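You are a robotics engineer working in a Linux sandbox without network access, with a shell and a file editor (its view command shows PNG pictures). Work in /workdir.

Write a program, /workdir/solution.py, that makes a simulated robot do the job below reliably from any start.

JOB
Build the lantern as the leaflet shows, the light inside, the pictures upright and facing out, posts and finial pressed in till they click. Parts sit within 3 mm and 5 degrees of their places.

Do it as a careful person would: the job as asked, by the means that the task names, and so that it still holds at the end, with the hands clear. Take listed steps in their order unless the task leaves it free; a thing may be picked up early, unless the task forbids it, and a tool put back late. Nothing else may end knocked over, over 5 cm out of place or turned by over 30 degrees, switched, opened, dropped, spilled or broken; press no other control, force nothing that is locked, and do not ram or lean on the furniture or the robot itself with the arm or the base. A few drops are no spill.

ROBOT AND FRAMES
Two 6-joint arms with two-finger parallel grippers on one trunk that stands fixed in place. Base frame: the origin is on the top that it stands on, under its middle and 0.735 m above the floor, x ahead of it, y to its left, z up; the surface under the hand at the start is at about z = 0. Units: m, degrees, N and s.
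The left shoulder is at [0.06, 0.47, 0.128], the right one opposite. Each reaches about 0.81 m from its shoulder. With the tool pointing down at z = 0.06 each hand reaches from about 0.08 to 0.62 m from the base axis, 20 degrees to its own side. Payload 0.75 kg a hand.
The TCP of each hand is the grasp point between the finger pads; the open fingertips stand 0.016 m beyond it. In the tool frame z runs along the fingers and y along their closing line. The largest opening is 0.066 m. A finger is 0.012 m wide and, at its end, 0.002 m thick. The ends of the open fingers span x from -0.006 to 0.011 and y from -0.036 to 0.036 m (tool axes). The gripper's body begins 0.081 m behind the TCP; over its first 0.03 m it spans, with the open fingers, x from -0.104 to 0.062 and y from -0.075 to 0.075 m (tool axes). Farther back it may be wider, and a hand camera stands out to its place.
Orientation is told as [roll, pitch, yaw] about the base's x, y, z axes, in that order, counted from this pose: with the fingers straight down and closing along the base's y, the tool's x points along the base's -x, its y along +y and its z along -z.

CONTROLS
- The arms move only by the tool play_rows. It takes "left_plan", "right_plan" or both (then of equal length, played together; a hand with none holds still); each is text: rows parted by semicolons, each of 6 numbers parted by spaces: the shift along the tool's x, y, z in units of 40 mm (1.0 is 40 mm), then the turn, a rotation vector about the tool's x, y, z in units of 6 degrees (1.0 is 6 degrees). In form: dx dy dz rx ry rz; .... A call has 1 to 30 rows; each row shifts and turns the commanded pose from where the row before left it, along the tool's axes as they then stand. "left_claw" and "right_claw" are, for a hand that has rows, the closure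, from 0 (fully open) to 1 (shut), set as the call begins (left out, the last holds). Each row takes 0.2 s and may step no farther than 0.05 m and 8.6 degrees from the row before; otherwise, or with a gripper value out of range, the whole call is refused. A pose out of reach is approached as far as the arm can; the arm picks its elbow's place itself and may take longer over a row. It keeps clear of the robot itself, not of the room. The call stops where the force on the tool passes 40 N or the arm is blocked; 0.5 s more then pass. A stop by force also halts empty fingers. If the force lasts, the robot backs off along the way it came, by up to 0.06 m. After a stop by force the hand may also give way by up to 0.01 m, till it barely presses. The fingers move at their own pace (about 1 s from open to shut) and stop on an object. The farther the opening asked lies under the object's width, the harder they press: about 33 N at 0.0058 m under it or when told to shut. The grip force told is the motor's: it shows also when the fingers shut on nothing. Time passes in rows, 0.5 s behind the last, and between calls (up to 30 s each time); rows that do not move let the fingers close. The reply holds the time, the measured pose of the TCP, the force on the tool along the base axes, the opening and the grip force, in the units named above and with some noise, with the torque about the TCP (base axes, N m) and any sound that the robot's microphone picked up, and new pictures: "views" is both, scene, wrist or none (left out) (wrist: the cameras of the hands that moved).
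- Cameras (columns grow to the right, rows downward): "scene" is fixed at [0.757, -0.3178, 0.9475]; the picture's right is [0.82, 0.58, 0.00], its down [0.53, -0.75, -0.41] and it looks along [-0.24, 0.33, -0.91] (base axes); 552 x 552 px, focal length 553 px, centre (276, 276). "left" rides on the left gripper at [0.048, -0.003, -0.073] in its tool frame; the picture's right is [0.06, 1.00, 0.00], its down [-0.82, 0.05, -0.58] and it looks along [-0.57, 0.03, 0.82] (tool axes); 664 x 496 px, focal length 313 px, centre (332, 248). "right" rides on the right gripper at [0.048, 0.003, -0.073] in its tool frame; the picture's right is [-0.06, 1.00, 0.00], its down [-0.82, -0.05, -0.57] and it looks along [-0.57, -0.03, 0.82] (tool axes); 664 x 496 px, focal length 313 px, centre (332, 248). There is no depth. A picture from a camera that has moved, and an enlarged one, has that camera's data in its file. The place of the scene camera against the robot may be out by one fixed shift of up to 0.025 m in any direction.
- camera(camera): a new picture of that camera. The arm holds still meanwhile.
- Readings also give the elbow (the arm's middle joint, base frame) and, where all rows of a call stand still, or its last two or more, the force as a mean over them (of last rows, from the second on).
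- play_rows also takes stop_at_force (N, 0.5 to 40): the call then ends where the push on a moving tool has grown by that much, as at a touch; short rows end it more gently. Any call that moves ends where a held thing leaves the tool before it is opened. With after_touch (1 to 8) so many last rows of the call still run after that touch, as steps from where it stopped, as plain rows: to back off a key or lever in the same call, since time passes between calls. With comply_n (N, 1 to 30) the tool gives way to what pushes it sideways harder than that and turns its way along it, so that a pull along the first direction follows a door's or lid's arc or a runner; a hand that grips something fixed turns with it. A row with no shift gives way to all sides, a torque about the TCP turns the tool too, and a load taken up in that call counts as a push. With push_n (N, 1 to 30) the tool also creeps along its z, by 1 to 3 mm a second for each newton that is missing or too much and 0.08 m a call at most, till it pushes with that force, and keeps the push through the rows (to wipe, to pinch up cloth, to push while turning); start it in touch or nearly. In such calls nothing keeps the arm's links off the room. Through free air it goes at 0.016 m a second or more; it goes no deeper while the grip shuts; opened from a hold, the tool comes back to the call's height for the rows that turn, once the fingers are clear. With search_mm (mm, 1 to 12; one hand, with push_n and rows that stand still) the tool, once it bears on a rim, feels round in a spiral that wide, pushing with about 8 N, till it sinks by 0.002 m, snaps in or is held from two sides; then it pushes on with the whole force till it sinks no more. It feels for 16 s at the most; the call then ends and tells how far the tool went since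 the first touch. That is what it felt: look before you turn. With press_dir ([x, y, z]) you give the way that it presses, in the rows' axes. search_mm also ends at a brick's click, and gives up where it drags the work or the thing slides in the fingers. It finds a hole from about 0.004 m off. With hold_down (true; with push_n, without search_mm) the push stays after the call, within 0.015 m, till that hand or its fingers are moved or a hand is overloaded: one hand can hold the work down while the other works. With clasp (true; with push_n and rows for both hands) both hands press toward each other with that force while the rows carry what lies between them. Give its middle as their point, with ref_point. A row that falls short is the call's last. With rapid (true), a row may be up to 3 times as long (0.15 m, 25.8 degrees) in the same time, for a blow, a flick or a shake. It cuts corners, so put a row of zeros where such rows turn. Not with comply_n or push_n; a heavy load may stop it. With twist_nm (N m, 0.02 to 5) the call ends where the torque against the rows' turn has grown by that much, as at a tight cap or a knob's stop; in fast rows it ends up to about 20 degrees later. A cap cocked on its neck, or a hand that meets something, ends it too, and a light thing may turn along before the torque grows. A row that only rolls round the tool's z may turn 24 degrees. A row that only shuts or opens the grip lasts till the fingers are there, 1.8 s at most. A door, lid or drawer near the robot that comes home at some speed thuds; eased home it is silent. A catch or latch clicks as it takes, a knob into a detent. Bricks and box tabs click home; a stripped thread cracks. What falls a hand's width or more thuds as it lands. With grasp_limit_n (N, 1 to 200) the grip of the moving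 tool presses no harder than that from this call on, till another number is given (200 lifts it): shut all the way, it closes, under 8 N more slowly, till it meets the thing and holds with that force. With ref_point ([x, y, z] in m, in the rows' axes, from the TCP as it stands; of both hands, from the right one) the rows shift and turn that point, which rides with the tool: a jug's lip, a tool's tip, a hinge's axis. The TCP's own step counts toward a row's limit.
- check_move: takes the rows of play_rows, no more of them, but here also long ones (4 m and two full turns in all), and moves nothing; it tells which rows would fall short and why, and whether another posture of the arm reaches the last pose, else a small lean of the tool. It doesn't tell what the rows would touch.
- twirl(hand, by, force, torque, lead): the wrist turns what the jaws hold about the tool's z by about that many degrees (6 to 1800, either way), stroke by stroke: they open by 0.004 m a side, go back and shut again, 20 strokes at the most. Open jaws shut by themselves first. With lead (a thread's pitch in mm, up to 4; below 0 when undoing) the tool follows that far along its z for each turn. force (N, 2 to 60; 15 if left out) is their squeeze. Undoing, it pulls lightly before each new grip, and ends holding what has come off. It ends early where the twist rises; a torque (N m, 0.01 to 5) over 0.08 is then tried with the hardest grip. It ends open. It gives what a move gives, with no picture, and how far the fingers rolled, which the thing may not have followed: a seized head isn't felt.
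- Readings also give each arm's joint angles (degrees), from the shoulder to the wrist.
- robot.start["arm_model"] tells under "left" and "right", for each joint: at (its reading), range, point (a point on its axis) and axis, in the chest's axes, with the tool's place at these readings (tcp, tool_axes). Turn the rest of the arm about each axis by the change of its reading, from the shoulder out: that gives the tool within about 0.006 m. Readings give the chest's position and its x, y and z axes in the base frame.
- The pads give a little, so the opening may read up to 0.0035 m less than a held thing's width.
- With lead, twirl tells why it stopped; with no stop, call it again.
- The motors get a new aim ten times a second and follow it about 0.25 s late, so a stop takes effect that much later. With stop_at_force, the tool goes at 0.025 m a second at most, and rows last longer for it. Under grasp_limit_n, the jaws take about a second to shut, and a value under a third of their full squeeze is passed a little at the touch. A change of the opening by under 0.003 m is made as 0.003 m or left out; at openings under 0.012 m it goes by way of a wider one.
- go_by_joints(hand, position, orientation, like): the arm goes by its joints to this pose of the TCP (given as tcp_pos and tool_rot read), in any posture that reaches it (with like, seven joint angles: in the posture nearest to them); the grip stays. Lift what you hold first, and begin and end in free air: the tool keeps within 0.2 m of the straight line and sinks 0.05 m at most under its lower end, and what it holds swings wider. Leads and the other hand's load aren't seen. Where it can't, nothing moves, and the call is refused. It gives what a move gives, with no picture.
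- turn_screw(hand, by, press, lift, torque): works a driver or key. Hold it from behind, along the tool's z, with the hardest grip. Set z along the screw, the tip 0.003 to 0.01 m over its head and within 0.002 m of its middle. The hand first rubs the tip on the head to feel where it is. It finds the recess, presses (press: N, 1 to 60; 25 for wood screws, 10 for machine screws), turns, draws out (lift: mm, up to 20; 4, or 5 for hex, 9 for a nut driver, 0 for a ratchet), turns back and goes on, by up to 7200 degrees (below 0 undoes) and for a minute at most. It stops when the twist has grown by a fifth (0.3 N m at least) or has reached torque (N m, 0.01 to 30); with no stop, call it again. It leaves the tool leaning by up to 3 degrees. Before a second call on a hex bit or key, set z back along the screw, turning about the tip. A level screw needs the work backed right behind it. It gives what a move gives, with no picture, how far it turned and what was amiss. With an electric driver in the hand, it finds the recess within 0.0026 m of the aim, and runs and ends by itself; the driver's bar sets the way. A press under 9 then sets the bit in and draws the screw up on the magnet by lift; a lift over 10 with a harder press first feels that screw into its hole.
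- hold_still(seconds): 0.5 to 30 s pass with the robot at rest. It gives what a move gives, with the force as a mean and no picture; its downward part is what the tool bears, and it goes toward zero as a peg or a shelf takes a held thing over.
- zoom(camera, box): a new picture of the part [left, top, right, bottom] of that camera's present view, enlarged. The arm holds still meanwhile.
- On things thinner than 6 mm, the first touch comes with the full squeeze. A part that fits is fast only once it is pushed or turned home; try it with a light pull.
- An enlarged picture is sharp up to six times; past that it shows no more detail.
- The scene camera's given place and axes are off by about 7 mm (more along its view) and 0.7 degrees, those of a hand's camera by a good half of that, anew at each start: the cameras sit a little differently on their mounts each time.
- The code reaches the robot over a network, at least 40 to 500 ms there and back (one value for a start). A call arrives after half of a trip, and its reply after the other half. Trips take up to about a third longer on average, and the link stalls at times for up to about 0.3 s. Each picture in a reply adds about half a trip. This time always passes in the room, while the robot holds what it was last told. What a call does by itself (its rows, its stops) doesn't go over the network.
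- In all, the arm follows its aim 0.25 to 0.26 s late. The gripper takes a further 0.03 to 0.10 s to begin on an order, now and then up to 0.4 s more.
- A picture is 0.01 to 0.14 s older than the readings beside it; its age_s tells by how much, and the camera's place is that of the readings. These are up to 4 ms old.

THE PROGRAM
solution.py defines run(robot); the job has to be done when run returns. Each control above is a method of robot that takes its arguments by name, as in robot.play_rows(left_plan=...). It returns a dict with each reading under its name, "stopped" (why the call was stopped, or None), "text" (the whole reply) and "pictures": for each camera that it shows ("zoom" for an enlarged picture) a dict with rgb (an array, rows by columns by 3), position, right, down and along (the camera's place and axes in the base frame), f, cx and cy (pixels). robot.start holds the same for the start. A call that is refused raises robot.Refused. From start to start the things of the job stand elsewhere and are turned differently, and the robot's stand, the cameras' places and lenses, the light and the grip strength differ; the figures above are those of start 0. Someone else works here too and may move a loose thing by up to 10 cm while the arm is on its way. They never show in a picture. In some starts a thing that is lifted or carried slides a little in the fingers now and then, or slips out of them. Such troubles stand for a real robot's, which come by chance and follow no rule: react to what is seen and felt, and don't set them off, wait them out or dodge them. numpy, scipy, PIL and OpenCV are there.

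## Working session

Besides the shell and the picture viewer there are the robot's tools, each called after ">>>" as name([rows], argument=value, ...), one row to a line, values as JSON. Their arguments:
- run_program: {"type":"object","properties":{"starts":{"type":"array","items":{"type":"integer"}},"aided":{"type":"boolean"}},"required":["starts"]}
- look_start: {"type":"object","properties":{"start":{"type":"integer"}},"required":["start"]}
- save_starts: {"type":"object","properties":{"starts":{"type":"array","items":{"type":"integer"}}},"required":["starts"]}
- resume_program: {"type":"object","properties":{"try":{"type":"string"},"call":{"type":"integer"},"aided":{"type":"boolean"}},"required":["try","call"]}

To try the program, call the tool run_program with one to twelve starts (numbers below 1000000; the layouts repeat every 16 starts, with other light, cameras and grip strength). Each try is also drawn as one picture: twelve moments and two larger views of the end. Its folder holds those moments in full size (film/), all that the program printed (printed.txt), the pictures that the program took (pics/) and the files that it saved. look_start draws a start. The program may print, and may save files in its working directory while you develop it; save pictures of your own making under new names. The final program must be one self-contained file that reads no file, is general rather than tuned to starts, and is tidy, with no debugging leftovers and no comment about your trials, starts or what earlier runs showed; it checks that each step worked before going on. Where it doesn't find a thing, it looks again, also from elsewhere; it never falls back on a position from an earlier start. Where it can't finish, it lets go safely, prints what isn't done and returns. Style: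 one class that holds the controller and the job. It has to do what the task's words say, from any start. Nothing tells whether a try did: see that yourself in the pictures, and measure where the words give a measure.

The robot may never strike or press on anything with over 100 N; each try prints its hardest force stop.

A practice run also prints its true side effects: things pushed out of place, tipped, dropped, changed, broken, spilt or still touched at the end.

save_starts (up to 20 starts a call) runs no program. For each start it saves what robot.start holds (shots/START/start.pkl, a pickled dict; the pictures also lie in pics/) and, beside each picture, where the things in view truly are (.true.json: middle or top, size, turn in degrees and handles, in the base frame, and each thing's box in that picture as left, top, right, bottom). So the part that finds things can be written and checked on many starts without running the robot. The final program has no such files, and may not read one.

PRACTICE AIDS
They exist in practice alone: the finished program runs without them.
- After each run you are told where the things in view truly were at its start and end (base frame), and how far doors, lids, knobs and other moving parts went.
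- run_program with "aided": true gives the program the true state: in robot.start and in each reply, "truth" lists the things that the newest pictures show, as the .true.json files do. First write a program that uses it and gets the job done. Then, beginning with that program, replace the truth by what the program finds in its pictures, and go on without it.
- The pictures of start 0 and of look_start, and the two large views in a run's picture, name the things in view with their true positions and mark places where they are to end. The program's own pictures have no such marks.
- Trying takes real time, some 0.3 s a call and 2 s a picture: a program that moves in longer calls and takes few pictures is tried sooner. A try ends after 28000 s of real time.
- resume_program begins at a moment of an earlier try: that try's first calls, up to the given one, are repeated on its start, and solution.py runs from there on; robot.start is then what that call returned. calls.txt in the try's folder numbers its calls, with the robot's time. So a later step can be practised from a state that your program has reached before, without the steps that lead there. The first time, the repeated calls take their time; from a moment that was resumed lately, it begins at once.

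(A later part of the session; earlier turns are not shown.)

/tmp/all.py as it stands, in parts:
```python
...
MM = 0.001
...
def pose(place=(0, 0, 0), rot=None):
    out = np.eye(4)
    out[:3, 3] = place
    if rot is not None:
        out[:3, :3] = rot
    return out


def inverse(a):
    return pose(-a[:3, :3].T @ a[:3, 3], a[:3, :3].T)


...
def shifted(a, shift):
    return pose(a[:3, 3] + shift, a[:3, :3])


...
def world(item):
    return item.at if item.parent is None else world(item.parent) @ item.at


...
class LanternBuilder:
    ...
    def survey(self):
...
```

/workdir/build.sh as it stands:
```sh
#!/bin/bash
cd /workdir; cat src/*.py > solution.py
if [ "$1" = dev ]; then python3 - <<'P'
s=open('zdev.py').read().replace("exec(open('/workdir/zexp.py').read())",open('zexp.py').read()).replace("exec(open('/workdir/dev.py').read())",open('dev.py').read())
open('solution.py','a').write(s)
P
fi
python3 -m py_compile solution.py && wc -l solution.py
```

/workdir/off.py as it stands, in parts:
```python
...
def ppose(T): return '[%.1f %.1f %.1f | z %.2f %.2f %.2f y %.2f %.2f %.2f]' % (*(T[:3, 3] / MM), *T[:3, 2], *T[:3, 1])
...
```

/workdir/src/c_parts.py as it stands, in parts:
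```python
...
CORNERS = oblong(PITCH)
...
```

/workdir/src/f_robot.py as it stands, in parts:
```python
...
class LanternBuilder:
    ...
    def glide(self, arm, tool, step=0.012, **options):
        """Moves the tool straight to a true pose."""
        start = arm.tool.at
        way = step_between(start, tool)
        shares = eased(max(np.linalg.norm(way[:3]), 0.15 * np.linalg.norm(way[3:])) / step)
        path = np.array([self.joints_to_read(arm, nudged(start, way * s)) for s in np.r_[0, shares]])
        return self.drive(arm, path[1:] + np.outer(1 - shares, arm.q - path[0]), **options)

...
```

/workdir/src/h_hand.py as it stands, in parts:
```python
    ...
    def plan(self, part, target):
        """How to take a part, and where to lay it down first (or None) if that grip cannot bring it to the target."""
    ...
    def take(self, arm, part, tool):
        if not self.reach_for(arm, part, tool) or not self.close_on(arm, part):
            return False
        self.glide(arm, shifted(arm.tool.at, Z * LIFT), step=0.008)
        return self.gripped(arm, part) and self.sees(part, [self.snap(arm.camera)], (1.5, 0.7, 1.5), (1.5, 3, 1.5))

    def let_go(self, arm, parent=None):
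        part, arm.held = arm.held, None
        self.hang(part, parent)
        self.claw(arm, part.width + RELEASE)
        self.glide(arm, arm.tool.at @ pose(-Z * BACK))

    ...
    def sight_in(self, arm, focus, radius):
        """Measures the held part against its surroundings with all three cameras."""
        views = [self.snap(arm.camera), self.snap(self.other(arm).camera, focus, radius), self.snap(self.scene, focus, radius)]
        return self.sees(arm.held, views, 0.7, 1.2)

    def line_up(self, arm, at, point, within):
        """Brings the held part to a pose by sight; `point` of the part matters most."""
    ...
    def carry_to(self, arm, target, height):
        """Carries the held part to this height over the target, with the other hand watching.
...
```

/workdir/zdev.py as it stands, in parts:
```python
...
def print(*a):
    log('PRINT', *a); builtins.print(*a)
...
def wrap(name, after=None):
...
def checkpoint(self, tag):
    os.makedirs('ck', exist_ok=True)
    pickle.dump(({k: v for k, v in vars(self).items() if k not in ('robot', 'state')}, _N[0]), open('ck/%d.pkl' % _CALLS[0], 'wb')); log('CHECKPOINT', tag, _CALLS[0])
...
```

```bash
cd /workdir && cat src/f_robot.py src/g_sight.py
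```

```text
# ---------------------------------------------------------------- the controller and the job

def tool_reading(state, name):
    return pose(state[name + "_tcp_pos"], Rotation.from_euler("xyz", state[name + "_tool_rot"], degrees=True).as_matrix() @ DOWN)


def camera_reading(picture):
    return pose(picture["position"], Rotation.from_matrix(np.c_[picture["right"], picture["down"], picture["along"]]).as_matrix())


def camera_node(name, picture, parent, mm, deg):
    at = camera_reading(picture) if parent is None else inverse(parent.at) @ camera_reading(picture)
    axes = np.kron(np.eye(2), at[:3, :3])
    return node(name, at, parent=parent, cov=axes @ spread(mm, deg) @ axes.T, wide=view_of(picture, None))


def new_arm(start, name):
    tool = node(name, tool_reading(start, name))
    tool.cov = None
    shoulder = apply(pose(start["chest position"], np.transpose(start["chest axes"])), start["arm_model"][name]["point"][1])
    fingers = [node("finger", np.eye(4), finger_mesh(side, backs), tool, tracked=backs[0] < 30, masks=True, side=side)
               for side in (1, -1) for backs in ((25, 0), (97, 65, 42, 28, 25))]
    return SimpleNamespace(
        name=name, tool=tool, shoulder=shoulder, fingers=fingers,
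        palm=node("palm", np.eye(4), PALM, tool, tracked=False, masks=True),
        lens=node("lens", np.eye(4), LENS, tool, tracked=False, masks=True),
        forearm=node("forearm", np.eye(4), FOREARM, tracked=False, masks=True),
        camera=camera_node(name, start["pictures"][name], tool, (3, 3, 6), 0.4),
        q=joints_for(shoulder, tool.at), aim=None, side=np.zeros(6), edge=np.zeros(6),
        mileage=0.0, rests=[], sights=[], errors=None, held=None)


class LanternBuilder:
    """Moves the arms, keeps a model of the table up to date from the pictures, and builds the lantern."""

    def __init__(self, robot):
        self.robot = robot
        self.state = dict(robot.start)
        self.dice = np.random.default_rng(0)
        self.arms = [new_arm(robot.start, name) for name in HANDS]
        self.scene = camera_node("scene", robot.start["pictures"]["scene"], None, (8, 8, 14), 0.9)
        self.things = []
        self.done = []
        self.sense()

    # ------------------------------------------------------------ readings

    def call(self, control, **arguments):
        reply = getattr(self.robot, control)(**arguments)
        self.state.update(reply)
        self.sense()
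        return reply

    def sense(self):
        for arm in self.arms:
            arm.read, arm.gap = tool_reading(self.state, arm.name), self.state[arm.name + "_finger_gap"]
            arm.force = np.array(self.state[arm.name + "_contact_force"])
            q = joints_for(arm.shoulder, arm.read, arm.q)
            arm.mileage, arm.q = arm.mileage + span(arm.q, q), q
            error, arm.tool.cov = self.error_at(arm, q)
            arm.tool.at = nudged(arm.read, error)
            for finger in arm.fingers:
                finger.at = pose(Y * finger.side * arm.gap / 2)
            points = chain(arm.shoulder, q)[1]
            arm.forearm.at = pose(points[2], about_z(q[0]) @ about_y(q[1] + q[2]))

    def error_at(self, arm, q):
        return reading_error(arm.errors, posture(arm.shoulder, q, arm.mileage + span(arm.q, q)))

    def joints_to_read(self, arm, tool):
        """The joint angles that the arm will read when its tool truly has this pose."""
        q = joints_for(arm.shoulder, tool)
        for _ in range(3):
            q = joints_for(arm.shoulder, nudged(tool, -self.error_at(arm, q)[0]), q)
        return q

    def other(self, arm):
        return self.arms[arm is self.arms[0]]

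    # ------------------------------------------------------------ moving the joints

    def jump(self, arm, q):
        """Gives the arm an absolute aim, from which rows can then be counted."""
        tool = chain(arm.shoulder, q)[0]
        angles = Rotation.from_matrix(tool[:3, :3] @ DOWN).as_euler("xyz", degrees=True)
        self.call("go_by_joints", hand=arm.name, position=tool[:3, 3].tolist(), orientation=angles.tolist())
        arm.aim, arm.side = q, np.zeros(6)

    def play(self, arm, aims, **options):
        """Plays joint aims as rows, split where they would be too long."""
        rows = [arm.aim]
        for aim in aims:
            last = rows[-1]
            step = step_between(chain(arm.shoulder, last)[0], chain(arm.shoulder, aim)[0])
            count = 1 + int(max(np.linalg.norm(step[:3]) / 0.046, np.linalg.norm(step[3:]) / (8 * DEG)))
            rows += [last + (aim - last) * (k + 1) / count for k in range(count)]
        for first in range(0, len(rows) - 1, 30):
            part = rows[first:first + 31]
            options[arm.name + "_plan"] = row_text([chain(arm.shoulder, q)[0] for q in part])
            reply = self.call("play_rows", **options)
            arm.aim = part[-1]
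            if reply["stopped"]:
                print("STOPPED", reply["stopped"])
                return False
        return True

    def drive(self, arm, path, learn=True, **options):
        """Leads the read joint angles along a path, allowing for each joint's sag and friction."""
        here, side, run, sides = arm.q, arm.side, np.zeros(6), []
        for q in path:
            moving = np.abs(q - here) > 0.02 * DEG
            heading = np.where(moving, np.sign(q - here), side)
            run = np.where(heading == side, run, 0) + moving * np.abs(q - here)
            here, side = np.where(moving, q, here), heading
            sides.append(side)
        lead = leads(arm.shoulder, arm.rests, [arm.q, *path], [arm.side, *sides])
        bias = (arm.edge - lead[0]) * np.abs(arm.side) * nearness(np.array(path), arm.q[None], 0.04)
        aims = np.array(path) + lead[1:] + bias * np.where(np.array(sides) == arm.side, 1, 0.3)
        aims = np.where(np.maximum.accumulate(np.abs(path - arm.q)) > 0.02 * DEG, aims, arm.aim)
        aims[:, 2] = np.maximum(aims[:, 2], CRANK + 5 * DEG)
        before = arm.q
        arrived = self.play(arm, aims, **options)
        arm.side, arm.edge = side, np.where(run > 0, arm.aim - arm.q, arm.edge)
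        if not learn:
            arm.edge = lead[-1] + bias[-1]
        elif arrived:
            told = side * (run > 0.15 * DEG) * (np.abs(arm.q - before) > 0.1 * DEG)
            arm.rests = (arm.rests + [(arm.q, told, arm.edge)])[-120:]
        return arrived

    def rest(self, arm):
        """Takes the lead off the joints, so that they do not creep on."""
        self.play(arm, [arm.q + leads(arm.shoulder, arm.rests, [arm.q], [np.zeros(6)])[0]])
        arm.side = np.zeros(6)

    def claw(self, arm, gap, **options):
        options[arm.name + "_claw"] = float(np.clip(1 - gap / WIDEST, 0, 1))
        self.play(arm, [arm.aim], **options)

    def glide(self, arm, tool, step=0.012, **options):
        """Moves the tool straight to a true pose."""
        start = arm.tool.at
        way = step_between(start, tool)
        shares = eased(max(np.linalg.norm(way[:3]), 0.15 * np.linalg.norm(way[3:])) / step)
        path = np.array([self.joints_to_read(arm, nudged(start, way * s)) for s in np.r_[0, shares]])
        return self.drive(arm, path[1:] + np.outer(1 - shares, arm.q - path[0]), **options)

    def settle(self, arm, tool, point=PINCH, within=0.5 * MM, tries=5):
        """Trims the tool onto a true pose, with as few joints as will do; `point` of it matters most."""
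        weights = np.r_[1, 1, 0.6, 0.025, 0.025, 0.025]
        for _ in range(tries):
            miss = weights * step_between(arm.tool.at @ pose(point), tool @ pose(point))
            if np.linalg.norm(miss) < within:
                break
            rates = jacobian(arm.shoulder, arm.q)
            rates[:3] += np.cross(rates[3:].T, arm.tool.at[:3, :3] @ point).T
            rates *= weights[:, None]
            plans = []
            for chosen in itertools.product((0, 1), repeat=6):
                move = np.linalg.lstsq(rates * chosen, miss, rcond=None)[0] * chosen
                doubt = np.where(np.sign(move) == arm.side, 0.03 * DEG, 0.12 * FRICTION + 0.03 * DEG) * chosen
                plans.append((((rates @ move - miss) ** 2).sum() + ((rates * doubt) ** 2).sum(), move))
            move = min(plans, key=lambda plan: plan[0])[1]
            if not move.any() or not self.drive(arm, np.array([arm.q + move] * 2)):
                break

    # ------------------------------------------------------------ keeping clear

    def balls_of(self, arm, gap=None, held=True):
        balls = hand_balls(arm.gap if gap is None else gap)
        balls[:, 3] += 0.02 * np.maximum(-balls[:, 2], 0)
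        return np.vstack([balls, placed(arm.held.at, part_balls(arm.held))]) if arm.held and held else balls

    def filled(self, arm, tool=None):
        """The balls that the arm fills at a true tool pose, or where it is."""
        return arm_balls(arm.shoulder, joints_for(arm.shoulder, arm.tool.at if tool is None else tool), self.balls_of(arm))

    def space(self, arm, without=(), gap=None, held=True, others=None):
        """What the arm has to keep clear of; `others` are balls, the other arm's if not given."""
        tools = [a.tool for a in self.arms]
        things = [t for t in self.things if not any(t is w for w in without) and not any(t.parent is tool for tool in tools)]
        return SimpleNamespace(arm=arm, boxes=boxes_of(things), balls=self.balls_of(arm, gap, held),
                               others=self.filled(self.other(arm)) if others is None else others)

    @staticmethod
    def room(space, q):
        balls = arm_balls(space.arm.shoulder, q, space.balls)
        room = gaps(balls, space.boxes).min()
        return min(room, gap_between(balls, space.others) - 0.008) if len(space.others) else room

    def cost(self, space, tool, least=1.5 * MM, ample=10 * MM):
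        """How awkward and tight a true tool pose is; infinite where it cannot be taken."""
        wrist = tool[:3, 3] - HAND * tool[:3, 2]
        if wrist[2] < 0.05 or np.linalg.norm(wrist - space.arm.shoulder) > UPPER + FORE - 0.003:
            return np.inf
        q = joints_for(space.arm.shoulder, tool)
        if not in_range(q):
            return np.inf
        room = self.room(space, q)
        read = joints_for(space.arm.shoulder, nudged(tool, -self.error_at(space.arm, q)[0])) if room > least else q
        if room <= least or not in_range(read):
            return np.inf
        return strain(read) + 2 * (max(ample - room, 0) / (ample - least)) ** 2

    def route(self, space, start, goal, margin=0.025):
        """A way through joint space, found in a lazily checked road map."""
        ends = [(q, self.room(space, q) - 2 * MM) for q in (start, goal)]

        def clear(q):
            return self.room(space, q) >= min([margin] + [room + 0.2 * span(q, end) for end, room in ends])

        def passable(a, b):
            shares = np.linspace(0, 1, 3 + int(span(a, b) / 0.01))[1:-1]
            return all(clear(a + (b - a) * s) for s in self.dice.permutation(shares))

        if passable(start, goal):
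            return [start, goal]
        stops = [start, goal]
        for scatter in (0.05, 0.08, 0.12, 0.2):
            for share in np.clip(self.dice.uniform(-0.3, 1.3, 70), 0, 1):
                q = start + (goal - start) * share + scatter * (self.dice.normal(size=6) * 0.7 - (0, 1, 0, 0, 0, 0)) / LEVER
                if in_range(q) and clear(q):
                    stops.append(q)
            lengths, checked = cdist(stops * LEVER, stops * LEVER) + 0.06, set()
            for _ in range(250):
                far, before = dijkstra(lengths, indices=1, return_predecessors=True)
                if np.isinf(far[0]):
                    break
                way = [0]
                while way[-1] != 1:
                    way.append(before[way[-1]])
                for a, b in zip(way, way[1:]):
                    if (a, b) not in checked and not passable(stops[a], stops[b]):
                        lengths[a, b] = lengths[b, a] = np.inf
                        break
                    checked.add((a, b))
                else:
                    return [stops[k] for k in way]
        return None

    def travel(self, arm, tool, **options):
        """Takes the tool to a true pose by a clear way."""
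        way = self.route(self.space(arm), joints_for(arm.shoulder, arm.tool.at), joints_for(arm.shoulder, tool))
        if way is None:
            return False
        path = []
        for a, b in zip(way, way[1:]):
            path += [a + (b - a) * s for s in eased(max(span(a, b) / 0.03, np.linalg.norm(b - a) / (7 * DEG)))]
        return self.drive(arm, np.array([self.joints_to_read(arm, chain(arm.shoulder, q)[0]) for q in path]), **options)

    @staticmethod
    def parking(arm):
        return pose(arm.shoulder + (0.3, 0, 0.13), DOWN)

    def park(self, arm):
        return self.travel(arm, self.parking(arm))

    def make_way(self, arm, tools):
        """Sends the other arm off if it is near any of these tool poses."""
        other = self.other(arm)
        if min(gap_between(self.filled(arm, tool), self.filled(other)) for tool in tools) < 0.05:
            self.park(other)

    # ------------------------------------------------------------ looking

    def snap(self, camera, focus=None, radius=0.06):
        """A new view from a camera, enlarged round the focus if there is one."""
        if focus is not None:
            local, size = apply(inverse(world(camera)), focus), np.array(camera.wide.size)
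            half = size * np.clip(radius * camera.wide.f / max(local[2], NEAR) / size.min(), 1 / 12, 1 / 2)
            middle = np.clip(pixels(camera.wide, local), half, size - half)
            box = np.round(np.r_[middle - half, middle + half]).astype(int).tolist()
            return view_of(self.call("zoom", camera=camera.name, box=box)["pictures"]["zoom"], camera)
        return view_of(self.call("camera", camera=camera.name)["pictures"][camera.name], camera)

    def bodies(self):
        return self.things + [part for arm in self.arms for part in (*arm.fingers, arm.palm, arm.lens, arm.forearm)]

    def measure(self, views, parts=(), search=()):
        """Fits the hands, the scene camera and the parts to the views, and learns the arms' errors from it."""
        bodies = self.bodies()
        frames = [arm.tool for arm in self.arms] + [self.scene] + list(parts)
        priors = [(frame, frame.at, frame.cov + spread(0.1, 0.02 if frame is self.scene else 0.1)) for frame in frames]
        for arm in self.arms:
            own = [view for view in views if view.camera is arm.camera]
            if own and np.trace(arm.tool.cov[:3, :3]) > (1.2 * MM) ** 2:
                fixed = [t for t in self.things if t is not arm.held]
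                lock_on(own, bodies, arm.tool, fixed)
        for part in search:
            lock_on(views, bodies, part, [part], 0.7)
        result = fit(views, bodies, priors)
        for k, frame in enumerate(frames):
            frame.cov = result.cov[6 * k:6 * k + 6, 6 * k:6 * k + 6]
        for arm, (_, _, before) in zip(self.arms, priors):
            if any(view.camera is arm.camera for view in views) and np.trace(arm.tool.cov) < 0.8 * np.trace(before):
                sight = posture(arm.shoulder, arm.q, arm.mileage), step_between(arm.read, arm.tool.at), arm.tool.cov + spread(0.05, 0.02)
                arm.sights = (arm.sights + [sight])[-70:]
                arm.errors = error_model(arm.sights)
        return result

    def calibrate_camera(self, arm):
        """Finds how the hand's camera sits on its mount from the outline of the fingers."""
        camera, prior = arm.camera, (arm.camera, arm.camera.at, arm.camera.cov)
        views = [view_of(self.robot.start["pictures"][arm.name], camera), self.snap(camera)]
        coarse(views, arm.fingers, camera, camera.cov)
        result = fit(views, arm.fingers, [prior], (12, 6, 4))
        return support(result, arm.fingers)[0] > 0.6

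    def blobs(self, view, tone, height, area):
        """Where patches of a colour lie that the model does not explain, those nearest the area first."""
        green, gold, wood = hues(view.rgb)
        light = view.rgb.mean(axis=2)
        mask = {GREEN: green, GOLD: gold * (light > 35)}[tone] > 0.5
        bodies = self.bodies()
        drawn, leaflet = render(view, bodies), next((k for k, b in enumerate(bodies) if b.name == "leaflet"), -2)
        explained = np.isin(drawn.tone[drawn.face], (tone, HOLE)) | (drawn.body[drawn.face] == leaflet)
        mask &= ~ndimage.binary_dilation(explained, iterations=2)
        labels, count = ndimage.label(ndimage.binary_dilation(mask, iterations=2))
        camera, found = world(view.camera), []
        for k, box in enumerate(ndimage.find_objects(labels)):
            rows, columns = np.nonzero((labels[box] == k + 1) & mask[box])
            ray = camera[:3, :3] @ np.r_[((columns.mean() + box[1].start, rows.mean() + box[0].start) - view.centre) / view.f, 1]
            depth = (height - camera[2, 3]) / min(ray[2], -1e-3)
            place, size = camera[:3, 3] + depth * ray, len(rows) * (depth / view.f) ** 2
            if 0.27 < place[0] < 0.74 and abs(place[1]) < 0.6 and area / 8 < size < area * 6:
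                found.append((abs(np.log(size / area)), place))
        return [place for _, place in sorted(found, key=lambda blob: blob[0])]

    def set_kit(self):
        """Makes the model of the board and what stands on it; the leaflet's stand is a slope behind it."""
        self.board = board = thing("board", np.eye(4))
        self.base = thing("base", pose(Z * 18 * MM), board)
        self.posts = [thing("post", pose(np.r_[at, 11] * MM), board) for at in POST_HOLDERS]
        self.panels = [thing("panel", pose(np.r_[at, 0] * MM, about_y(2.8 * DEG)), board) for at in PANEL_RACKS]
        self.kit = [board, self.base, *self.posts, *self.panels]
        self.kit += [thing("holder", pose(np.r_[at, 0] * MM), board) for at in POST_HOLDERS + [FINIAL_HOLDER]]
        self.kit += [thing("rack", pose(np.r_[at, 0] * MM), board) for at in PANEL_RACKS]
        self.leaflet = thing("leaflet", pose((-0.195, 0, -BOARD_TOP), about_y(-27.5 * DEG)), board)

    def find_kit(self):
        """Finds the board by the green base on it, and ties the world frame to it."""
        self.set_kit()
        board, kit = self.board, self.kit
        bodies, scene = self.bodies() + kit, (self.scene, self.scene.at, self.scene.cov)
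        view, flat, tries = self.snap(self.scene, (0.38, -0.04, 0), 0.45), spread((15, 15, 0.01), (0.01, 0.01, 6)), []
        for place in self.blobs(view, GREEN, 0.025, 0.011)[:5]:
            board.at = pose((*place[:2], BOARD_TOP))
            coarse([view], bodies, board, spread((12, 12, 8), (0.7, 0.7, 5)))
            result = fit([view], bodies, [(board, board.at, spread(10, 2))])
            tries.append((support(result, kit)[0], board.at))
        if not tries or max(share for share, _ in tries) < 0.4:
            return False
        seen = max(tries, key=lambda t: t[0])[1]
        board.at = pose((*seen[:2, 3], BOARD_TOP), about_z(np.arctan2(seen[1, 0], seen[0, 0])))
        self.scene.at = board.at @ inverse(seen) @ self.scene.at
        result = fit([view], bodies, [scene, (board, board.at, flat)])
        self.scene.cov = result.cov[:6, :6]
        fit([view], bodies, [scene])
        self.leaflet.cov = spread((15, 20, 1), (0.2, 0.5, 3))
        self.things = kit + [self.leaflet]
        if lock_on([view], self.bodies(), self.leaflet, [self.leaflet], 0.7) < 0.4:
            self.leaflet.boxes = self.leaflet.boxes + (0.015, 0, 0, 0.015, 0.03, 0, 0)
        self.leaflet.tracked = False
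        return True

    def find_hands(self):
        """Lets each hand look at the base from high up, and moves the world frame to where the arms have it."""
        for arm in self.arms:
            side = np.sign(arm.shoulder[1])
            rot = about_z(side * 90 * DEG) @ about_y(40 * DEG) @ about_z(np.pi) @ DOWN
            self.travel(arm, pose(self.board.at[:3, 3] + (-0.03, side * 0.17, 0.2), rot))
            self.measure([self.snap(arm.camera)])
        shift = np.mean([step_between(arm.tool.at, arm.read) for arm in self.arms], axis=0) * (1, 1, 0, 0, 0, 0)
        for frame in (self.board, self.scene):
            frame.at = nudged(frame.at, shift)
        for arm in self.arms:
            arm.sights = [(at, error + shift, noise) for at, error, noise in arm.sights]
            arm.errors = error_model(arm.sights) if arm.sights else None
        self.sense()

    def on_board(self, place):
        return bool((np.abs(apply(inverse(self.board.at), place)[:2]) < (0.15, 0.3)).all())

    def recognise(self, part, place, views):
        """Tries the ways a part can rest at about this place, and keeps the one that the views bear out best."""
        bodies, tries = self.bodies() + [part], []
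        floor = BOARD_TOP * self.on_board(place)
        for tilt, height, yaws in part.rests:
            for yaw in yaws:
                rot = about_z(yaw * DEG) @ about_y(tilt * DEG)
                part.at = pose((*place[:2], floor + height * MM), rot) @ pose(-part.middle)
                prior = part, part.at, spread((5, 5, 4), (10, 10, 14))
                coarse(views, bodies, part, prior[2])
                share, length = support(fit(views, bodies, [prior]), [part])
                tries.append((share * min(length / 20, 1), part.at))
        share, part.at = max(tries, key=lambda t: t[0])
        part.cov = doubt(part, 5, 8)
        return share

    def find(self, part, views):
        """Looks for a loose part in the views, and enters it in the model if it is there."""
        self.things, part.parent = [t for t in self.things if t is not part], None
        for view in views:
            for place in self.blobs(view, part.tone, *part.patch)[:4]:
                if self.recognise(part, place, [self.snap(view.camera, place, part.radius + 0.03)]) > 0.55:
                    self.things.append(part)
                    return True
        return False

    def scene_views(self):
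        middle = self.board.at[:3, 3]
        return [self.snap(self.scene, middle + (0.02, side * 0.2, 0), 0.27) for side in (-1, 1)]

    # ------------------------------------------------------------ watching with a free hand

    def lookouts(self, arm, focus):
        """Tool poses from which the hand's camera has the focus clear of its fingers."""
        mount = arm.camera.at
        sight = mount[:3, :3] @ unit((0, -0.33, 1))
        pitch = np.arctan2(sight[0], sight[2])
        for bearing, rise, distance, roll in itertools.product(range(0, 360, 15), (25, 35, 48, 62), (0.2, 0.27, 0.35), (0, 90, 180, 270)):
            rot = about_z(bearing * DEG) @ about_y((90 + rise) * DEG) @ about_z(roll * DEG)
            eye = focus - distance * rot[:, 2]
            rot = rot @ about_y(-pitch)
            yield pose(eye - rot @ mount[:3, 3], rot)

    def watch(self, arm, focus, busy=(), across=None, margin=0.035):
        """Puts the hand where its camera sees the focus past all things and past the other arm at its busy poses.

        `across` is a line of sight that the new one should differ from.
        """
        other = self.other(arm)
        crowd = np.vstack([self.filled(other, tool) for tool in [other.tool.at, *busy]])
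        blinds = np.vstack([self.filled(other, tool) for tool in busy or [other.tool.at]])
        space, now, tries = self.space(arm, others=crowd), joints_for(arm.shoulder, arm.tool.at), []
        across = unit(focus - self.scene.at[:3, 3]) if across is None else across
        for tool in [arm.tool.at, *self.lookouts(arm, focus)]:
            q, eye = joints_for(arm.shoulder, tool), tool @ arm.camera.at
            line, (u, v) = focus - eye[:3, 3], pixels(arm.camera.wide, apply(inverse(eye), focus)) / arm.camera.wide.size
            if in_range(q, 3 * DEG) and abs(u - 0.5) < 0.3 and 0.08 < v < 0.36 and line @ eye[:3, 2] > 0.1:
                tries.append((0.3 * strain(q) + 0.8 * span(now, q) + 0.4 * (tool is not arm.tool.at) + 2 * np.linalg.norm(line)
                              + 3 * (unit(line) @ across) ** 2, tool, q, line))
        rated = []
        for cost, tool, q, line in sorted(tries, key=lambda t: t[0]):
            if len(rated) > 5 and cost > min(r[0] for r in rated):
                break
            if self.room(space, q) > margin:
                ray = np.c_[focus - np.outer(np.linspace(0.03, 0.2, 18), unit(line)), np.zeros(18)]
                free = min(gaps(ray, space.boxes).min(), gap_between(ray, blinds) + 0.005)
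                rated.append((cost + 3 * np.clip(1 - free / 0.012, 0, 1.5), tool))
        for _, tool in sorted(rated, key=lambda r: r[0])[:3]:
            if tool is arm.tool.at:
                return True
            if self.travel(arm, tool):
                self.rest(arm)
                self.measure([self.snap(arm.camera)])
                return True
        return False
```

```bash
cd /workdir && cat src/h_hand.py src/j_job.py zdev.py zexp.py dev.py off.py t8.py sub.py
```

```text
    # ------------------------------------------------------------ choosing how to hold a part

    def visit_cost(self, space, tool):
        """The cost of a tool pose with its ways in and out: back along the fingers, and straight up."""
        total = self.cost(space, tool)
        for near, weight in ((tool @ pose(-Z * BACK / 2), 0.2), (tool @ pose(-Z * BACK), 0.2), (shifted(tool, Z * LIFT), 0.5)):
            if total < np.inf:
                total += weight * self.cost(space, near)
        return total

    def space_round(self, arm, part, at, opening):
        """The room for an open hand round a part at some pose, the other arm aside."""
        space = self.space(arm, without=[part], gap=min(part.width + opening, WIDEST), held=False, others=[])
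        space.boxes = [np.concatenate(pair) for pair in zip(space.boxes, boxes_of([node("", at, boxes=part.boxes)]))]
        return space

    def best_turn(self, space, part, at, grip):
        """The best of the poses in which the part looks as at `at`, for a grip: (cost, pose)."""
        poses = [at @ pose(rot=about_z(2 * np.pi * k / part.turns)) for k in range(part.turns)]
        return min(((self.visit_cost(space, p @ grip), p) for p in poses), key=lambda pair: pair[0])

    def grips_at(self, part, at, opening, grips=None):
        """The grips in which the part can be held at a pose, best first."""
        spaces = {arm.name: self.space_round(arm, part, at, opening) for arm in self.arms}
        found = []
        for arm, dislike, grip in grips or [(arm, *grip) for arm in self.arms for grip in GRIPS[part.name]]:
            cost, turned = self.best_turn(spaces[arm.name], part, at, grip)
            if cost < np.inf:
                found.append(SimpleNamespace(cost=cost + dislike, arm=arm, grip=grip, tool=turned @ grip))
        return sorted(found, key=lambda hold: hold.cost)

    def through(self, part, at, opening, holds):
        """Those of the holds that also suit another pose of the part, the costs added."""
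        return self.grips_at(part, at, opening, [(h.arm, h.cost, h.grip) for h in holds]) if holds else []

    def stages(self, part):
        """Poses on free patches of the board, in which the part could be laid down to be gripped anew."""
        boxes, (tilt, height, _) = self.space(self.arms[0], without=[part, self.board]).boxes, part.rests[0]
        spots = apply(self.board.at, [(x, y, height * MM) for x in np.arange(-0.11, 0.12, 0.03) for y in np.arange(-0.26, 0.27, 0.03)])
        room = gaps(np.c_[spots + Z * 0.0, np.zeros(len(spots))], boxes, table=False)
        rating = np.minimum(room - part.radius, 0.035) * 10 - np.min([np.linalg.norm(spots - arm.shoulder, axis=1) for arm in self.arms], axis=0)
        chosen = []
        for spot in spots[np.argsort(-rating)][room[np.argsort(-rating)] > part.radius + 0.012]:
            if all(np.linalg.norm(spot - other) > 0.08 for other in chosen):
                chosen.append(spot)
        return [pose(spot, about_z(yaw * DEG) @ about_y(tilt * DEG)) @ pose(-part.middle)
                for spot in chosen[:8] for yaw in range(0, 360 if tilt else 1, 30)]

    def plan(self, part, target):
        """How to take a part, and where to lay it down first (or None) if that grip cannot bring it to the target."""
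        endings = self.grips_at(part, target, RELEASE)
        direct = self.through(part, world(part), OPENING, endings)
        if direct and direct[0].cost < 7:
            return direct[0], None
        ways = [(direct[0].cost, direct[0], None)] if direct else []
        takings = self.grips_at(part, world(part), OPENING)[:6]
        for stage in self.stages(part) if takings else []:
            laid = self.through(part, stage, RELEASE, takings)
            onward = self.through(part, stage, OPENING, endings[:10]) if laid else []
            if onward:
                first = next(h for h in takings if h.grip is laid[0].grip and h.arm is laid[0].arm)
                ways.append((laid[0].cost + onward[0].cost + 2, first, stage))
        return min(ways, key=lambda way: way[0])[1:] if ways else (None, None)

    # ------------------------------------------------------------ taking and letting go

    def hang(self, part, parent):
        part.at, part.parent = (np.eye(4) if parent is None else inverse(world(parent))) @ world(part), parent

    def sees(self, part, views, mm, deg):
        """Measures a part that may be off by about this much, and tells whether it is there."""
        expected, part.cov = part.at, doubt(part, mm, deg)
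        share, length = support(self.measure(views, [part], [part]), [part])
        if share < 0.55 or length < 10:
            part.at = expected
            return False
        return True

    def reach_for(self, arm, part, tool):
        """Brings the open fingers round a part, by sight; `tool` is their pose for where it is thought to be."""
        grip = inverse(world(part)) @ tool
        self.make_way(arm, [tool, tool @ pose(-Z * BACK), shifted(tool, Z * LIFT)])
        if not self.travel(arm, tool @ pose(-Z * BACK), **self.opening(arm, part.width + OPENING)):
            return False
        for back, views, mm, deg in ((0.012, 2, 2, 3), (0, 1, 0.7, 1)):
            cameras = [(arm.camera,), (self.scene, apply(world(part), part.middle), part.radius + 0.05)][:views]
            if not self.sees(part, [self.snap(*camera) for camera in cameras], mm, deg):
                return False
            if np.linalg.norm((world(part) @ grip - tool)[:3, 3]) > 0.008:
                return False
            self.glide(arm, world(part) @ grip @ pose(-Z * back))
        self.settle(arm, world(part) @ grip, within=0.8 * MM, tries=3)
        return True

    @staticmethod
    def opening(arm, gap):
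        return {arm.name + "_claw": float(np.clip(1 - gap / WIDEST, 0, 1))}

    def close_on(self, arm, part):
        """Shuts the fingers, and hangs the part on the hand if they have stopped at its width."""
        self.claw(arm, 0)
        if not self.gripped(arm, part):
            return False
        self.hang(part, arm.tool)
        part.at = shifted(part.at, -Y * part.at[1, 3] * (part.name != "roof"))
        arm.held = part
        return True

    @staticmethod
    def gripped(arm, part):
        return max(part.width - 5 * MM, part.width / 4) < arm.gap < part.width + 3 * MM

    def take(self, arm, part, tool):
        if not self.reach_for(arm, part, tool) or not self.close_on(arm, part):
            return False
        self.glide(arm, shifted(arm.tool.at, Z * LIFT), step=0.008)
        return self.gripped(arm, part) and self.sees(part, [self.snap(arm.camera)], (1.5, 0.7, 1.5), (1.5, 3, 1.5))

    def let_go(self, arm, parent=None):
        part, arm.held = arm.held, None
        self.hang(part, parent)
        self.claw(arm, part.width + RELEASE)
        self.glide(arm, arm.tool.at @ pose(-Z * BACK))

    # ------------------------------------------------------------ setting a part in its place

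    def sight_in(self, arm, focus, radius):
        """Measures the held part against its surroundings with all three cameras."""
        views = [self.snap(arm.camera), self.snap(self.other(arm).camera, focus, radius), self.snap(self.scene, focus, radius)]
        return self.sees(arm.held, views, 0.7, 1.2)

    def line_up(self, arm, at, point, within):
        """Brings the held part to a pose by sight; `point` of the part matters most."""
        part = arm.held
        for _ in range(4):
            if not self.sight_in(arm, apply(at, point), part.radius + 0.04):
                return False
            tool, lever = at @ inverse(part.at), apply(part.at, point)
            miss = step_between(world(part) @ pose(point), at @ pose(point))
            log('   MISS', p6(miss))
            if np.linalg.norm(miss * (1, 1, 0.4, 0.02, 0.02, 0.02)) < within:
                break
            if np.linalg.norm(miss[:3]) > 3 * MM:
                self.glide(arm, tool)
            self.settle(arm, tool, lever, within / 2)
        return True

    def carry_to(self, arm, target, height):
        """Carries the held part to this height over the target, with the other hand watching.

        Returns the target as turned for this grip.
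        """
        part = arm.held
        cost, target = self.best_turn(self.space_round(arm, part, target, RELEASE), part, target, inverse(part.at))
        if cost == np.inf:
            return None
        tool = target @ inverse(part.at)
        busy = [tool, shifted(tool, Z * height), tool @ pose(-Z * BACK)]
        self.watch(self.other(arm), target[:3, 3] + Z * 0.01, busy)
        return target if self.travel(arm, busy[1]) else None

    # ------------------------------------------------------------ the job

    def survey(self):
        for arm in self.arms:
            self.jump(arm, joints_for(arm.shoulder, shifted(arm.read, Z * 0.015)))
            self.drive(arm, arm.q + np.outer(eased(12), joints_for(arm.shoulder, self.parking(arm)) - arm.q))
            self.rest(arm)
            print("cam", self.calibrate_camera(arm))
        print("kit", self.find_kit(), self.board.at[:3, 3])
        views = self.scene_views()
        self.roof, self.puck, self.finial = (thing(name, np.eye(4)) for name in ("roof", "puck", "finial"))
        for part in (self.roof, self.puck, self.finial):
            print(part.name, self.find(part, views))
            self.hang(part, self.board)
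        self.find_hands()

    def build(self):
        self.survey()


def run(robot):
    LanternBuilder(robot).build()


# ================= development hooks (not part of the final program) =================
import os, pickle, time, builtins, traceback
exec(open('/workdir/dev.py').read())
_LOG = open('log.txt', 'w'); _N = [0]; _T0 = time.time(); _SELF = [None]; _CALLS = [0]
def log(*a):
    _LOG.write('[%d t%.0f] ' % (_CALLS[0], _SELF[0].state['time_s'] if _SELF[0] else 0) + ' '.join(str(x) for x in a) + '\n'); _LOG.flush()
def print(*a):
    log('PRINT', *a); builtins.print(*a)
def p6(d): return '(%.1f %.1f %.1f | %.1f %.1f %.1f)' % (*(d[:3] / MM), *(d[3:] / DEG))
def ppose(T): return '[%.1f %.1f %.1f | z %.2f %.2f %.2f y %.2f %.2f %.2f]' % (*(T[:3, 3] / MM), *T[:3, 2], *T[:3, 1])
def short(x):
    if isinstance(x, SimpleNamespace): return getattr(x, 'name', 'ns')
    if isinstance(x, np.ndarray) and x.shape == (4, 4): return ppose(x)
    if isinstance(x, (list, tuple)): return '[' + ','.join(short(v) for v in x[:4]) + ']'
    if isinstance(x, float): return '%.4g' % x
    if isinstance(x, np.ndarray): return str((x * 1000).round(1)) if x.size < 7 else 'arr'
    return str(x)
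B = LanternBuilder
def wrap(name, after=None):
    f = getattr(B, name, None)
    if f is None: return
    def g(self, *a, **k):
        _SELF[0] = self
        if after is None: log('>', name, *[short(x) for x in a], *['%s=%s' % (n, short(v)) for n, v in k.items()])
        pre = {id(x): x.at.copy() for x in [m.tool for m in self.arms] + [self.scene] + self.things}
        r = f(self, *a, **k)
        if after: after(self, r, pre, *a, **k)
        elif r is not None: log('<', name, short(r))
        return r
    setattr(B, name, g)
def save_ov(r, tag):
    os.makedirs('ov', exist_ok=True); _N[0] += 1
    for k in range(len(r.scans)):
        cv2.imwrite('ov/%03d_%d_%s_%s.jpg' % (_N[0], k, r.scans[k].view.camera.name, tag), overlay(r, k), [cv2.IMWRITE_JPEG_QUALITY, 85])
    return _N[0]
def a_measure(self, r, pre, views, parts=(), search=(), **k):
    n = save_ov(r, 'm')
    log('measure #%d' % n, ' '.join('%s:%.2f/%d' % (v.camera.name, *support(r, self.things, v)) for v in views))
    for f in r.free:
        d = step_between(pre.get(id(f), f.at), f.at)
        if np.abs(d).max() > 1e-5 and (f is not self.scene or np.abs(d).max() > 1e-3):
            log('    ', f.name, 'moved', p6(d), 'sd', p6(np.sqrt(np.diag(f.cov))), *(['sup %.2f/%d' % support(r, [f]), ppose(world(f))] if f.mesh else []))
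def a_call(self, r, pre, control, **k):
    _CALLS[0] += 1
    extra = {n: v for n, v in r.items() if n not in self.robot.start and n not in ('pictures', 'taken') and 'joints allow' not in n and 'of its own' not in n}
    if r.get('stopped') or extra or 'reach' in r['text']: log('CALL', control, r.get('stopped'), extra, [l for l in r['text'].split('\n') if 'reach' in l])
def a_drive(self, r, pre, arm, path, **k):
    log('  drive', arm.name, len(path), 'rows; miss deg', ((arm.q - path[-1]) / DEG).round(2), 'mm', ((chain(arm.shoulder, arm.q)[0] - chain(arm.shoulder, path[-1])[0])[:3, 3] / MM).round(1), 'q', (arm.q / DEG).round(0), 'F', arm.force)
def a_settle(self, r, pre, arm, tool, point=PINCH, *a, **k):
    log('  settled', arm.name, p6(step_between(tool @ pose(point), arm.tool.at @ pose(point))))
def a_recognise(self, r, pre, part, place, views):
    q = fit(views, self.bodies() + [part], [(part, part.at, spread(.01, .01))], (6,))
    log('recognise #%d' % save_ov(q, part.name), part.name, place.round(3), '%.2f' % r, ppose(part.at))
def a_claw(self, r, pre, arm, gap, **k): log('  claw', arm.name, '%.1f -> %.1f' % (gap / MM, arm.gap / MM), self.state[arm.name + '_finger_force'])
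for _n, _a in dict(measure=a_measure, call=a_call, drive=a_drive, settle=a_settle, recognise=a_recognise, claw=a_claw).items(): wrap(_n, _a)
exec(open('/workdir/zexp.py').read())
def checkpoint(self, tag):
    os.makedirs('ck', exist_ok=True)
    pickle.dump(({k: v for k, v in vars(self).items() if k not in ('robot', 'state')}, _N[0]), open('ck/%d.pkl' % _CALLS[0], 'wb')); log('CHECKPOINT', tag, _CALLS[0])
def run(robot):
    self = B(robot); _SELF[0] = self
    try:
        if RESUME:
            state, _N[0] = pickle.load(open('/workdir/runs/%s/ck/%d.pkl' % RESUME, 'rb')); vars(self).update(state); _CALLS[0] = RESUME[1]; self.sense()
        main(self)
    except Exception:
        print(traceback.format_exc()[-1500:])
    pickle.dump([(a.shoulder, a.sights, a.rests) for a in self.arms], open('arms.pkl', 'wb'))
    print('real %.0f s, cpu %.0f s' % (time.time() - _T0, time.process_time()))
RESUME=None
for _n in 'travel watch find glide jump take reach_for let_go line_up carry_to'.split(): wrap(_n)
def main(self):
    self.survey(); print(ppose(self.board.at))
    checkpoint(self,'survey')
    part=self.puck; target=world(self.base)@pose(-Z*.01)
    t=time.time(); P=self.plans(part,target); print('plans',len(P),time.time()-t,[(round(p[0],1),p[1].name,ppose(p[2])) for p in P[:2]])
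    _,arm,tool=P[0]
    if self.take(arm,part,tool):
        target=self.carry_to(arm,target,.03)
        self.line_up(arm,shifted(target,Z*.015),Z*0,.6*MM)
        self.glide(arm,shifted(target,Z*.001)@inverse(part.at),step=.003)
        self.sight_in(arm,target[:3,3],.07)
        self.let_go(arm,self.base)
    checkpoint(self,'puck')
    part=self.posts[0]; target=world(self.base)@pose(np.r_[CORNERS[0],0]*MM)
    P=self.plans(part,target); print('plans',len(P),[(round(p[0],1),p[1].name,ppose(p[2])) for p in P[:2]])
    _,arm,tool=P[0]
    if self.take(arm,part,tool):
        self.T=target=self.carry_to(arm,target,.035)
        self.line_up(arm,shifted(target,Z*.014),-Z*.009,.6*MM)
        checkpoint(self,'post over')
import numpy as np, cv2
def overlay(res, k=0, scale=1):
    f=res.scans[k]; im=np.clip(f.view.rgb,0,255).astype(np.uint8)[...,::-1].copy()
    im=cv2.resize(im,None,fx=scale,fy=scale,interpolation=cv2.INTER_CUBIC)
    pts=np.empty_like(f.point)
    for n in np.unique(f.body): pts[f.body==n]=apply(world(f.bodies[n]),f.point[f.body==n])
    sp=project(f.view,pts)
    for s,h,t in zip(sp,f.hit,f.tone):
        cv2.circle(im,tuple((((s+.5)*scale-.5)*16).astype(int).tolist()),18,(255,255,0) if h else ((0,0,255) if t[0]!=t[1] else (255,0,255)),-1,cv2.LINE_AA,4)
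    return im
def grid(ims,cols,out,sc=1):
    H=max(i.shape[0] for i in ims); W=max(i.shape[1] for i in ims); rows=(len(ims)+cols-1)//cols
    M=np.zeros((H*rows,W*cols,3),np.uint8)
    for k,i in enumerate(ims): M[k//cols*H:k//cols*H+i.shape[0],k%cols*W:k%cols*W+i.shape[1]]=i
    cv2.imwrite(out,cv2.resize(M,None,fx=sc,fy=sc,interpolation=cv2.INTER_AREA))
def campose(p): 
    R=np.c_[p['right'],p['down'],p['along']]; u,_,vt=np.linalg.svd(R); return pose(p['position'],u@vt)
np.set_printoptions(precision=2,suppress=True,linewidth=170)
import glob,pickle,json,time,sys
open('/tmp/all.py','w').write(''.join(open(f).read() for f in sorted(glob.glob('/workdir/src/*.py')))); exec(compile(open('/tmp/all.py').read(),'/tmp/all.py','exec'))
exec(open('/workdir/dev.py').read())
def log(*a): pass
def p6(d): return '(%.1f %.1f %.1f | %.1f %.1f %.1f)' % (*(d[:3] / MM), *(d[3:] / DEG))
def ppose(T): return '[%.1f %.1f %.1f | z %.2f %.2f %.2f y %.2f %.2f %.2f]' % (*(T[:3, 3] / MM), *T[:3, 2], *T[:3, 1])
def fake(n):
    S=pickle.load(open('/workdir/shots/%d/start.pkl'%n,'rb')); self=LanternBuilder(SimpleNamespace(start=S))
    T={}
    for f in glob.glob('/workdir/shots/%d/pics/*.true.json'%n):
        for t in json.load(open(f))['things']: T[t['name']]=t
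    T.setdefault('lantern base',dict(centre=[.47,-.02,0])); self.set_kit(); self.board.at=pose((*T['lantern base']['centre'][:2],BOARD_TOP)); self.things=self.kit+[self.leaflet]
    if 'leaflet' in T: self.leaflet.at=inverse(self.board.at)@pose((*T['leaflet']['centre'][:2],0),about_z((T['leaflet']['yaw']-90)*DEG))@pose(X*.0955,about_y(-27.5*DEG))
    self.roof,self.puck,self.finial=(thing(n,np.eye(4)) for n in('roof','puck','finial'))
    t=T['lantern roof']; self.roof.at=pose(t['centre'],about_z(t['yaw']*DEG))@pose(-Z*.019)
    t=T['light puck']; self.puck.at=pose(t['centre'],about_y(t['tilt']*DEG))@pose(-Z*.017)
    t=T.get('finial',dict(centre=[.5,.1,.02],yaw=0,tilt=90)); self.finial.at=pose(t['centre'],about_z((t['yaw']+90)*DEG)@about_y(t['tilt']*DEG))@pose(-Z*.009)
    self.things+=[self.roof,self.puck,self.finial]
    for a in self.arms: put(self,a,self.parking(a))
    return self
def put(self,a,T):
    self.state[a.name+'_tcp_pos']=T[:3,3]; self.state[a.name+'_tool_rot']=Rotation.from_matrix(T[:3,:3]@DOWN).as_euler('xyz',degrees=True); self.sense()
exec(open('off.py').read())
def built(self):
    for p,c in zip(self.posts,CORNERS): p.at=self.base.at@pose(np.r_[c,0]*MM)
    for k,p in enumerate(self.panels): p.at=self.base.at@pose(rot=about_z(k*90*DEG))@pose(X*.038)
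    self.puck.at=world(self.base)@pose(-Z*.01); self.roof.at=world(self.base)@pose(Z*.08)
def show(part,target):
    t=time.time(); h,st=self.plan(part,target)
    print(part.name,*(['NONE'] if h is None else ['%.1f'%h.cost,h.arm.name[0],round(np.arccos(-h.tool[2,2])/DEG*np.sign(h.tool[2,0])),'roll',round(h.grip[2,1],1),'direct' if st is None else st[:3,3]]),'%.1fs'%(time.time()-t),end=' | ')
if __name__=='__main__':
  for n in range(16):
    self=fake(n); print(n,end=' ')
    show(self.puck,world(self.base)@pose(-Z*.008)); built(self); show(self.finial,world(self.base)@pose(Z*.1173)); print()
def sub(f,a,b):
    f='/workdir/'+f; s=open(f).read(); assert s.count(a)==1,(f,s.count(a),a); open(f,'w').write(s.replace(a,b))
def between(f,a,b,new):
    f='/workdir/'+f; s=open(f).read(); i=s.index(a); j=s.index(b,i+1) if b else len(s); open(f,'w').write(s[:i]+new+s[j:])
```

View /workdir/start0/pics/000_scene.png

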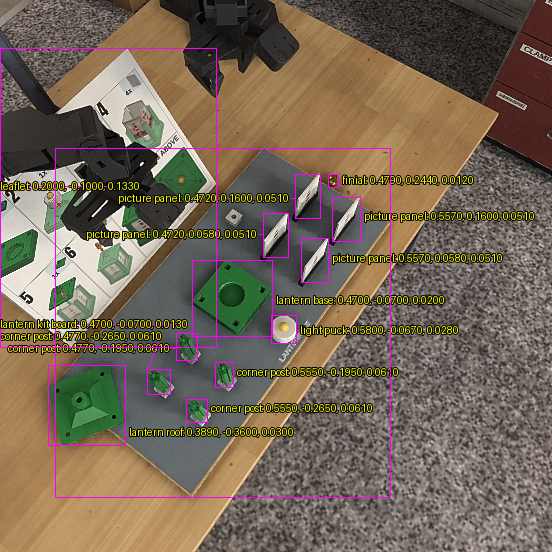

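```bash
cd /workdir && cat > zexp.py <<'E'
RESUME=None
for _n in 'travel watch find glide jump take reach_for let_go line_up carry_to'.split(): wrap(_n)
def main(self):
    self.survey(); print(ppose(self.board.at))
    checkpoint(self,'survey')
    part=self.puck; target=world(self.base)@pose(-Z*.01)
    t=time.time(); h,st=self.plan(part,target); print('plan',time.time()-t,h.cost,h.arm.name,ppose(h.tool),st)
    arm,tool=h.arm,h.tool
    if self.take(arm,part,tool):
        target=self.carry_to(arm,target,.03)
        self.line_up(arm,shifted(target,Z*.015),Z*0,.6*MM)
        self.glide(arm,shifted(target,Z*.001)@inverse(part.at),step=.003)
        self.sight_in(arm,target[:3,3],.07)
        self.let_go(arm,self.base)
    checkpoint(self,'puck')
    part=self.posts[0]; target=world(self.base)@pose(np.r_[CORNERS[0],0]*MM)
    t=time.time(); h,st=self.plan(part,target); print('plan',time.time()-t,h.cost,h.arm.name,ppose(h.tool),st)
    arm,tool=h.arm,h.tool
    if self.take(arm,part,tool):
        self.T=target=self.carry_to(arm,target,.035)
        self.line_up(arm,shifted(target,Z*.014),-Z*.009,.6*MM)
        checkpoint(self,'post over')
E
./build.sh dev
```

```text
1590 solution.py
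```

>>> run_program(starts=[0,3])

```text
start 0: the program ran to its end; ended at 174 s after 118 calls; force stops 0; side effects: lantern post2 is still touched; picture: runs/014_start0/film.png
truly, at the start (base frame, m): light puck middle [0.58, -0.067, 0.028], turned 23.0 degrees; picture panel middle [0.557, 0.058, 0.051], turned 90.0 degrees; picture panel middle [0.557, 0.16, 0.051], turned 90.0 degrees; picture panel middle [0.472, 0.058, 0.051], turned 90.0 degrees; picture panel middle [0.472, 0.16, 0.051], turned 90.0 degrees; lantern roof middle [0.389, -0.36, 0.03], turned -33.0 degrees; corner post middle [0.555, -0.195, 0.061], turned 90.0 degrees; corner post middle [0.555, -0.265, 0.061], turned 90.0 degrees; corner post middle [0.477, -0.195, 0.061], turned 90.0 degrees; corner post middle [0.477, -0.265, 0.061], turned 90.0 degrees; finial middle [0.479, 0.244, 0.012], turned 75.0 degrees; leaflet middle [0.2, -0.1, 0.133], turned 90.0 degrees; lantern base middle [0.47, -0.07, 0.02], turned 90.0 degrees; lantern kit board middle [0.47, -0.07, 0.013], turned 90.0 degrees
truly, at the end (base frame, m): light puck middle [0.469, -0.069, 0.036], turned 72.0 degrees; picture panel middle [0.557, 0.058, 0.051], turned 90.0 degrees; picture panel middle [0.557, 0.16, 0.051], turned 90.0 degrees; picture panel middle [0.472, 0.058, 0.051], turned 90.0 degrees; picture panel middle [0.472, 0.16, 0.051], turned 90.0 degrees; lantern roof middle [0.389, -0.36, 0.03], turned -33.0 degrees; corner post middle [0.555, -0.195, 0.061], turned 90.0 degrees; corner post middle [0.555, -0.265, 0.061], turned 90.0 degrees; corner post middle [0.508, -0.032, 0.081], turned 91.0 degrees; corner post middle [0.477, -0.265, 0.061], turned 90.0 degrees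; finial middle [0.479, 0.245, 0.012], turned 73.0 degrees; lantern base middle [0.47, -0.07, 0.02], turned 90.0 degrees; lantern kit board middle [0.47, -0.07, 0.013], turned 90.0 degrees; leaflet middle [0.2, -0.1, 0.133], turned 90.0 degrees
cam True
cam True
kit True [ 0.49 -0.06  0.01]
roof True
puck True
finial True
[470.5 -70.4 11.0 | z 0.00 -0.00 1.00 y 0.00 1.00 0.00]
plan 2.755805492401123 1.7026713599397558 right [571.6 -71.6 37.6 | z 0.51 0.16 -0.84 y 0.44 -0.89 0.10] None
plan 0.17384982109069824 1.2354664915179199 right [476.9 -205.8 94.9 | z 0.00 0.64 -0.77 y 1.00 -0.00 -0.00] None
real 229 s, cpu 15 s

start 3: the program ran to its end; ended at 196 s after 116 calls; force stops 0; side effects: lantern post2 is still touched; picture: runs/014_start3/film.png
truly, at the start (base frame, m): light puck middle [0.592, -0.068, 0.028], turned 162.0 degrees; picture panel middle [0.557, 0.058, 0.051], turned 90.0 degrees; picture panel middle [0.557, 0.16, 0.051], turned 90.0 degrees; picture panel middle [0.472, 0.058, 0.051], turned 90.0 degrees; picture panel middle [0.472, 0.16, 0.051], turned 90.0 degrees; lantern roof middle [0.498, -0.361, 0.03], turned -155.0 degrees; corner post middle [0.555, -0.195, 0.061], turned 90.0 degrees; corner post middle [0.555, -0.265, 0.061], turned 90.0 degrees; corner post middle [0.477, -0.195, 0.061], turned 90.0 degrees; corner post middle [0.477, -0.265, 0.061], turned 90.0 degrees; finial middle [0.393, 0.225, 0.02], turned 132.0 degrees; leaflet middle [0.174, -0.084, 0.133], turned 88.0 degrees; lantern base middle [0.47, -0.07, 0.02], turned 90.0 degrees; lantern kit board middle [0.47, -0.07, 0.013], turned 90.0 degrees
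truly, at the end (base frame, m): light puck middle [0.47, -0.067, 0.036], turned 142.0 degrees; picture panel middle [0.557, 0.058, 0.051], turned 90.0 degrees; picture panel middle [0.557, 0.16, 0.051], turned 90.0 degrees; picture panel middle [0.472, 0.058, 0.051], turned 90.0 degrees; picture panel middle [0.472, 0.16, 0.051], turned 90.0 degrees; lantern roof middle [0.498, -0.361, 0.03], turned -155.0 degrees; corner post middle [0.555, -0.195, 0.061], turned 90.0 degrees; corner post middle [0.555, -0.265, 0.061], turned 90.0 degrees; corner post middle [0.509, -0.029, 0.082], turned -1.0 degrees; corner post middle [0.477, -0.265, 0.061], turned 90.0 degrees; finial middle [0.393, 0.225, 0.02], turned 132.0 degrees; lantern base middle [0.471, -0.067, 0.02], turned 90.0 degrees; lantern kit board middle [0.47, -0.07, 0.013], turned 90.0 degrees; leaflet middle [0.174, -0.084, 0.133], turned 88.0 degrees
cam True
cam True
kit True [ 0.49 -0.08  0.01]
roof True
puck True
finial True
[470.7 -70.8 11.0 | z -0.00 -0.00 1.00 y 0.01 1.00 0.00]
plan 3.0041587352752686 2.074998261505302 right [583.0 -72.7 37.4 | z 0.58 0.22 -0.78 y 0.37 -0.93 0.02] None
plan 0.2168433666229248 1.4352995566065156 right [477.0 -206.2 94.9 | z 0.00 0.64 -0.77 y 1.00 -0.01 0.00] None
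real 259 s, cpu 17 s
```

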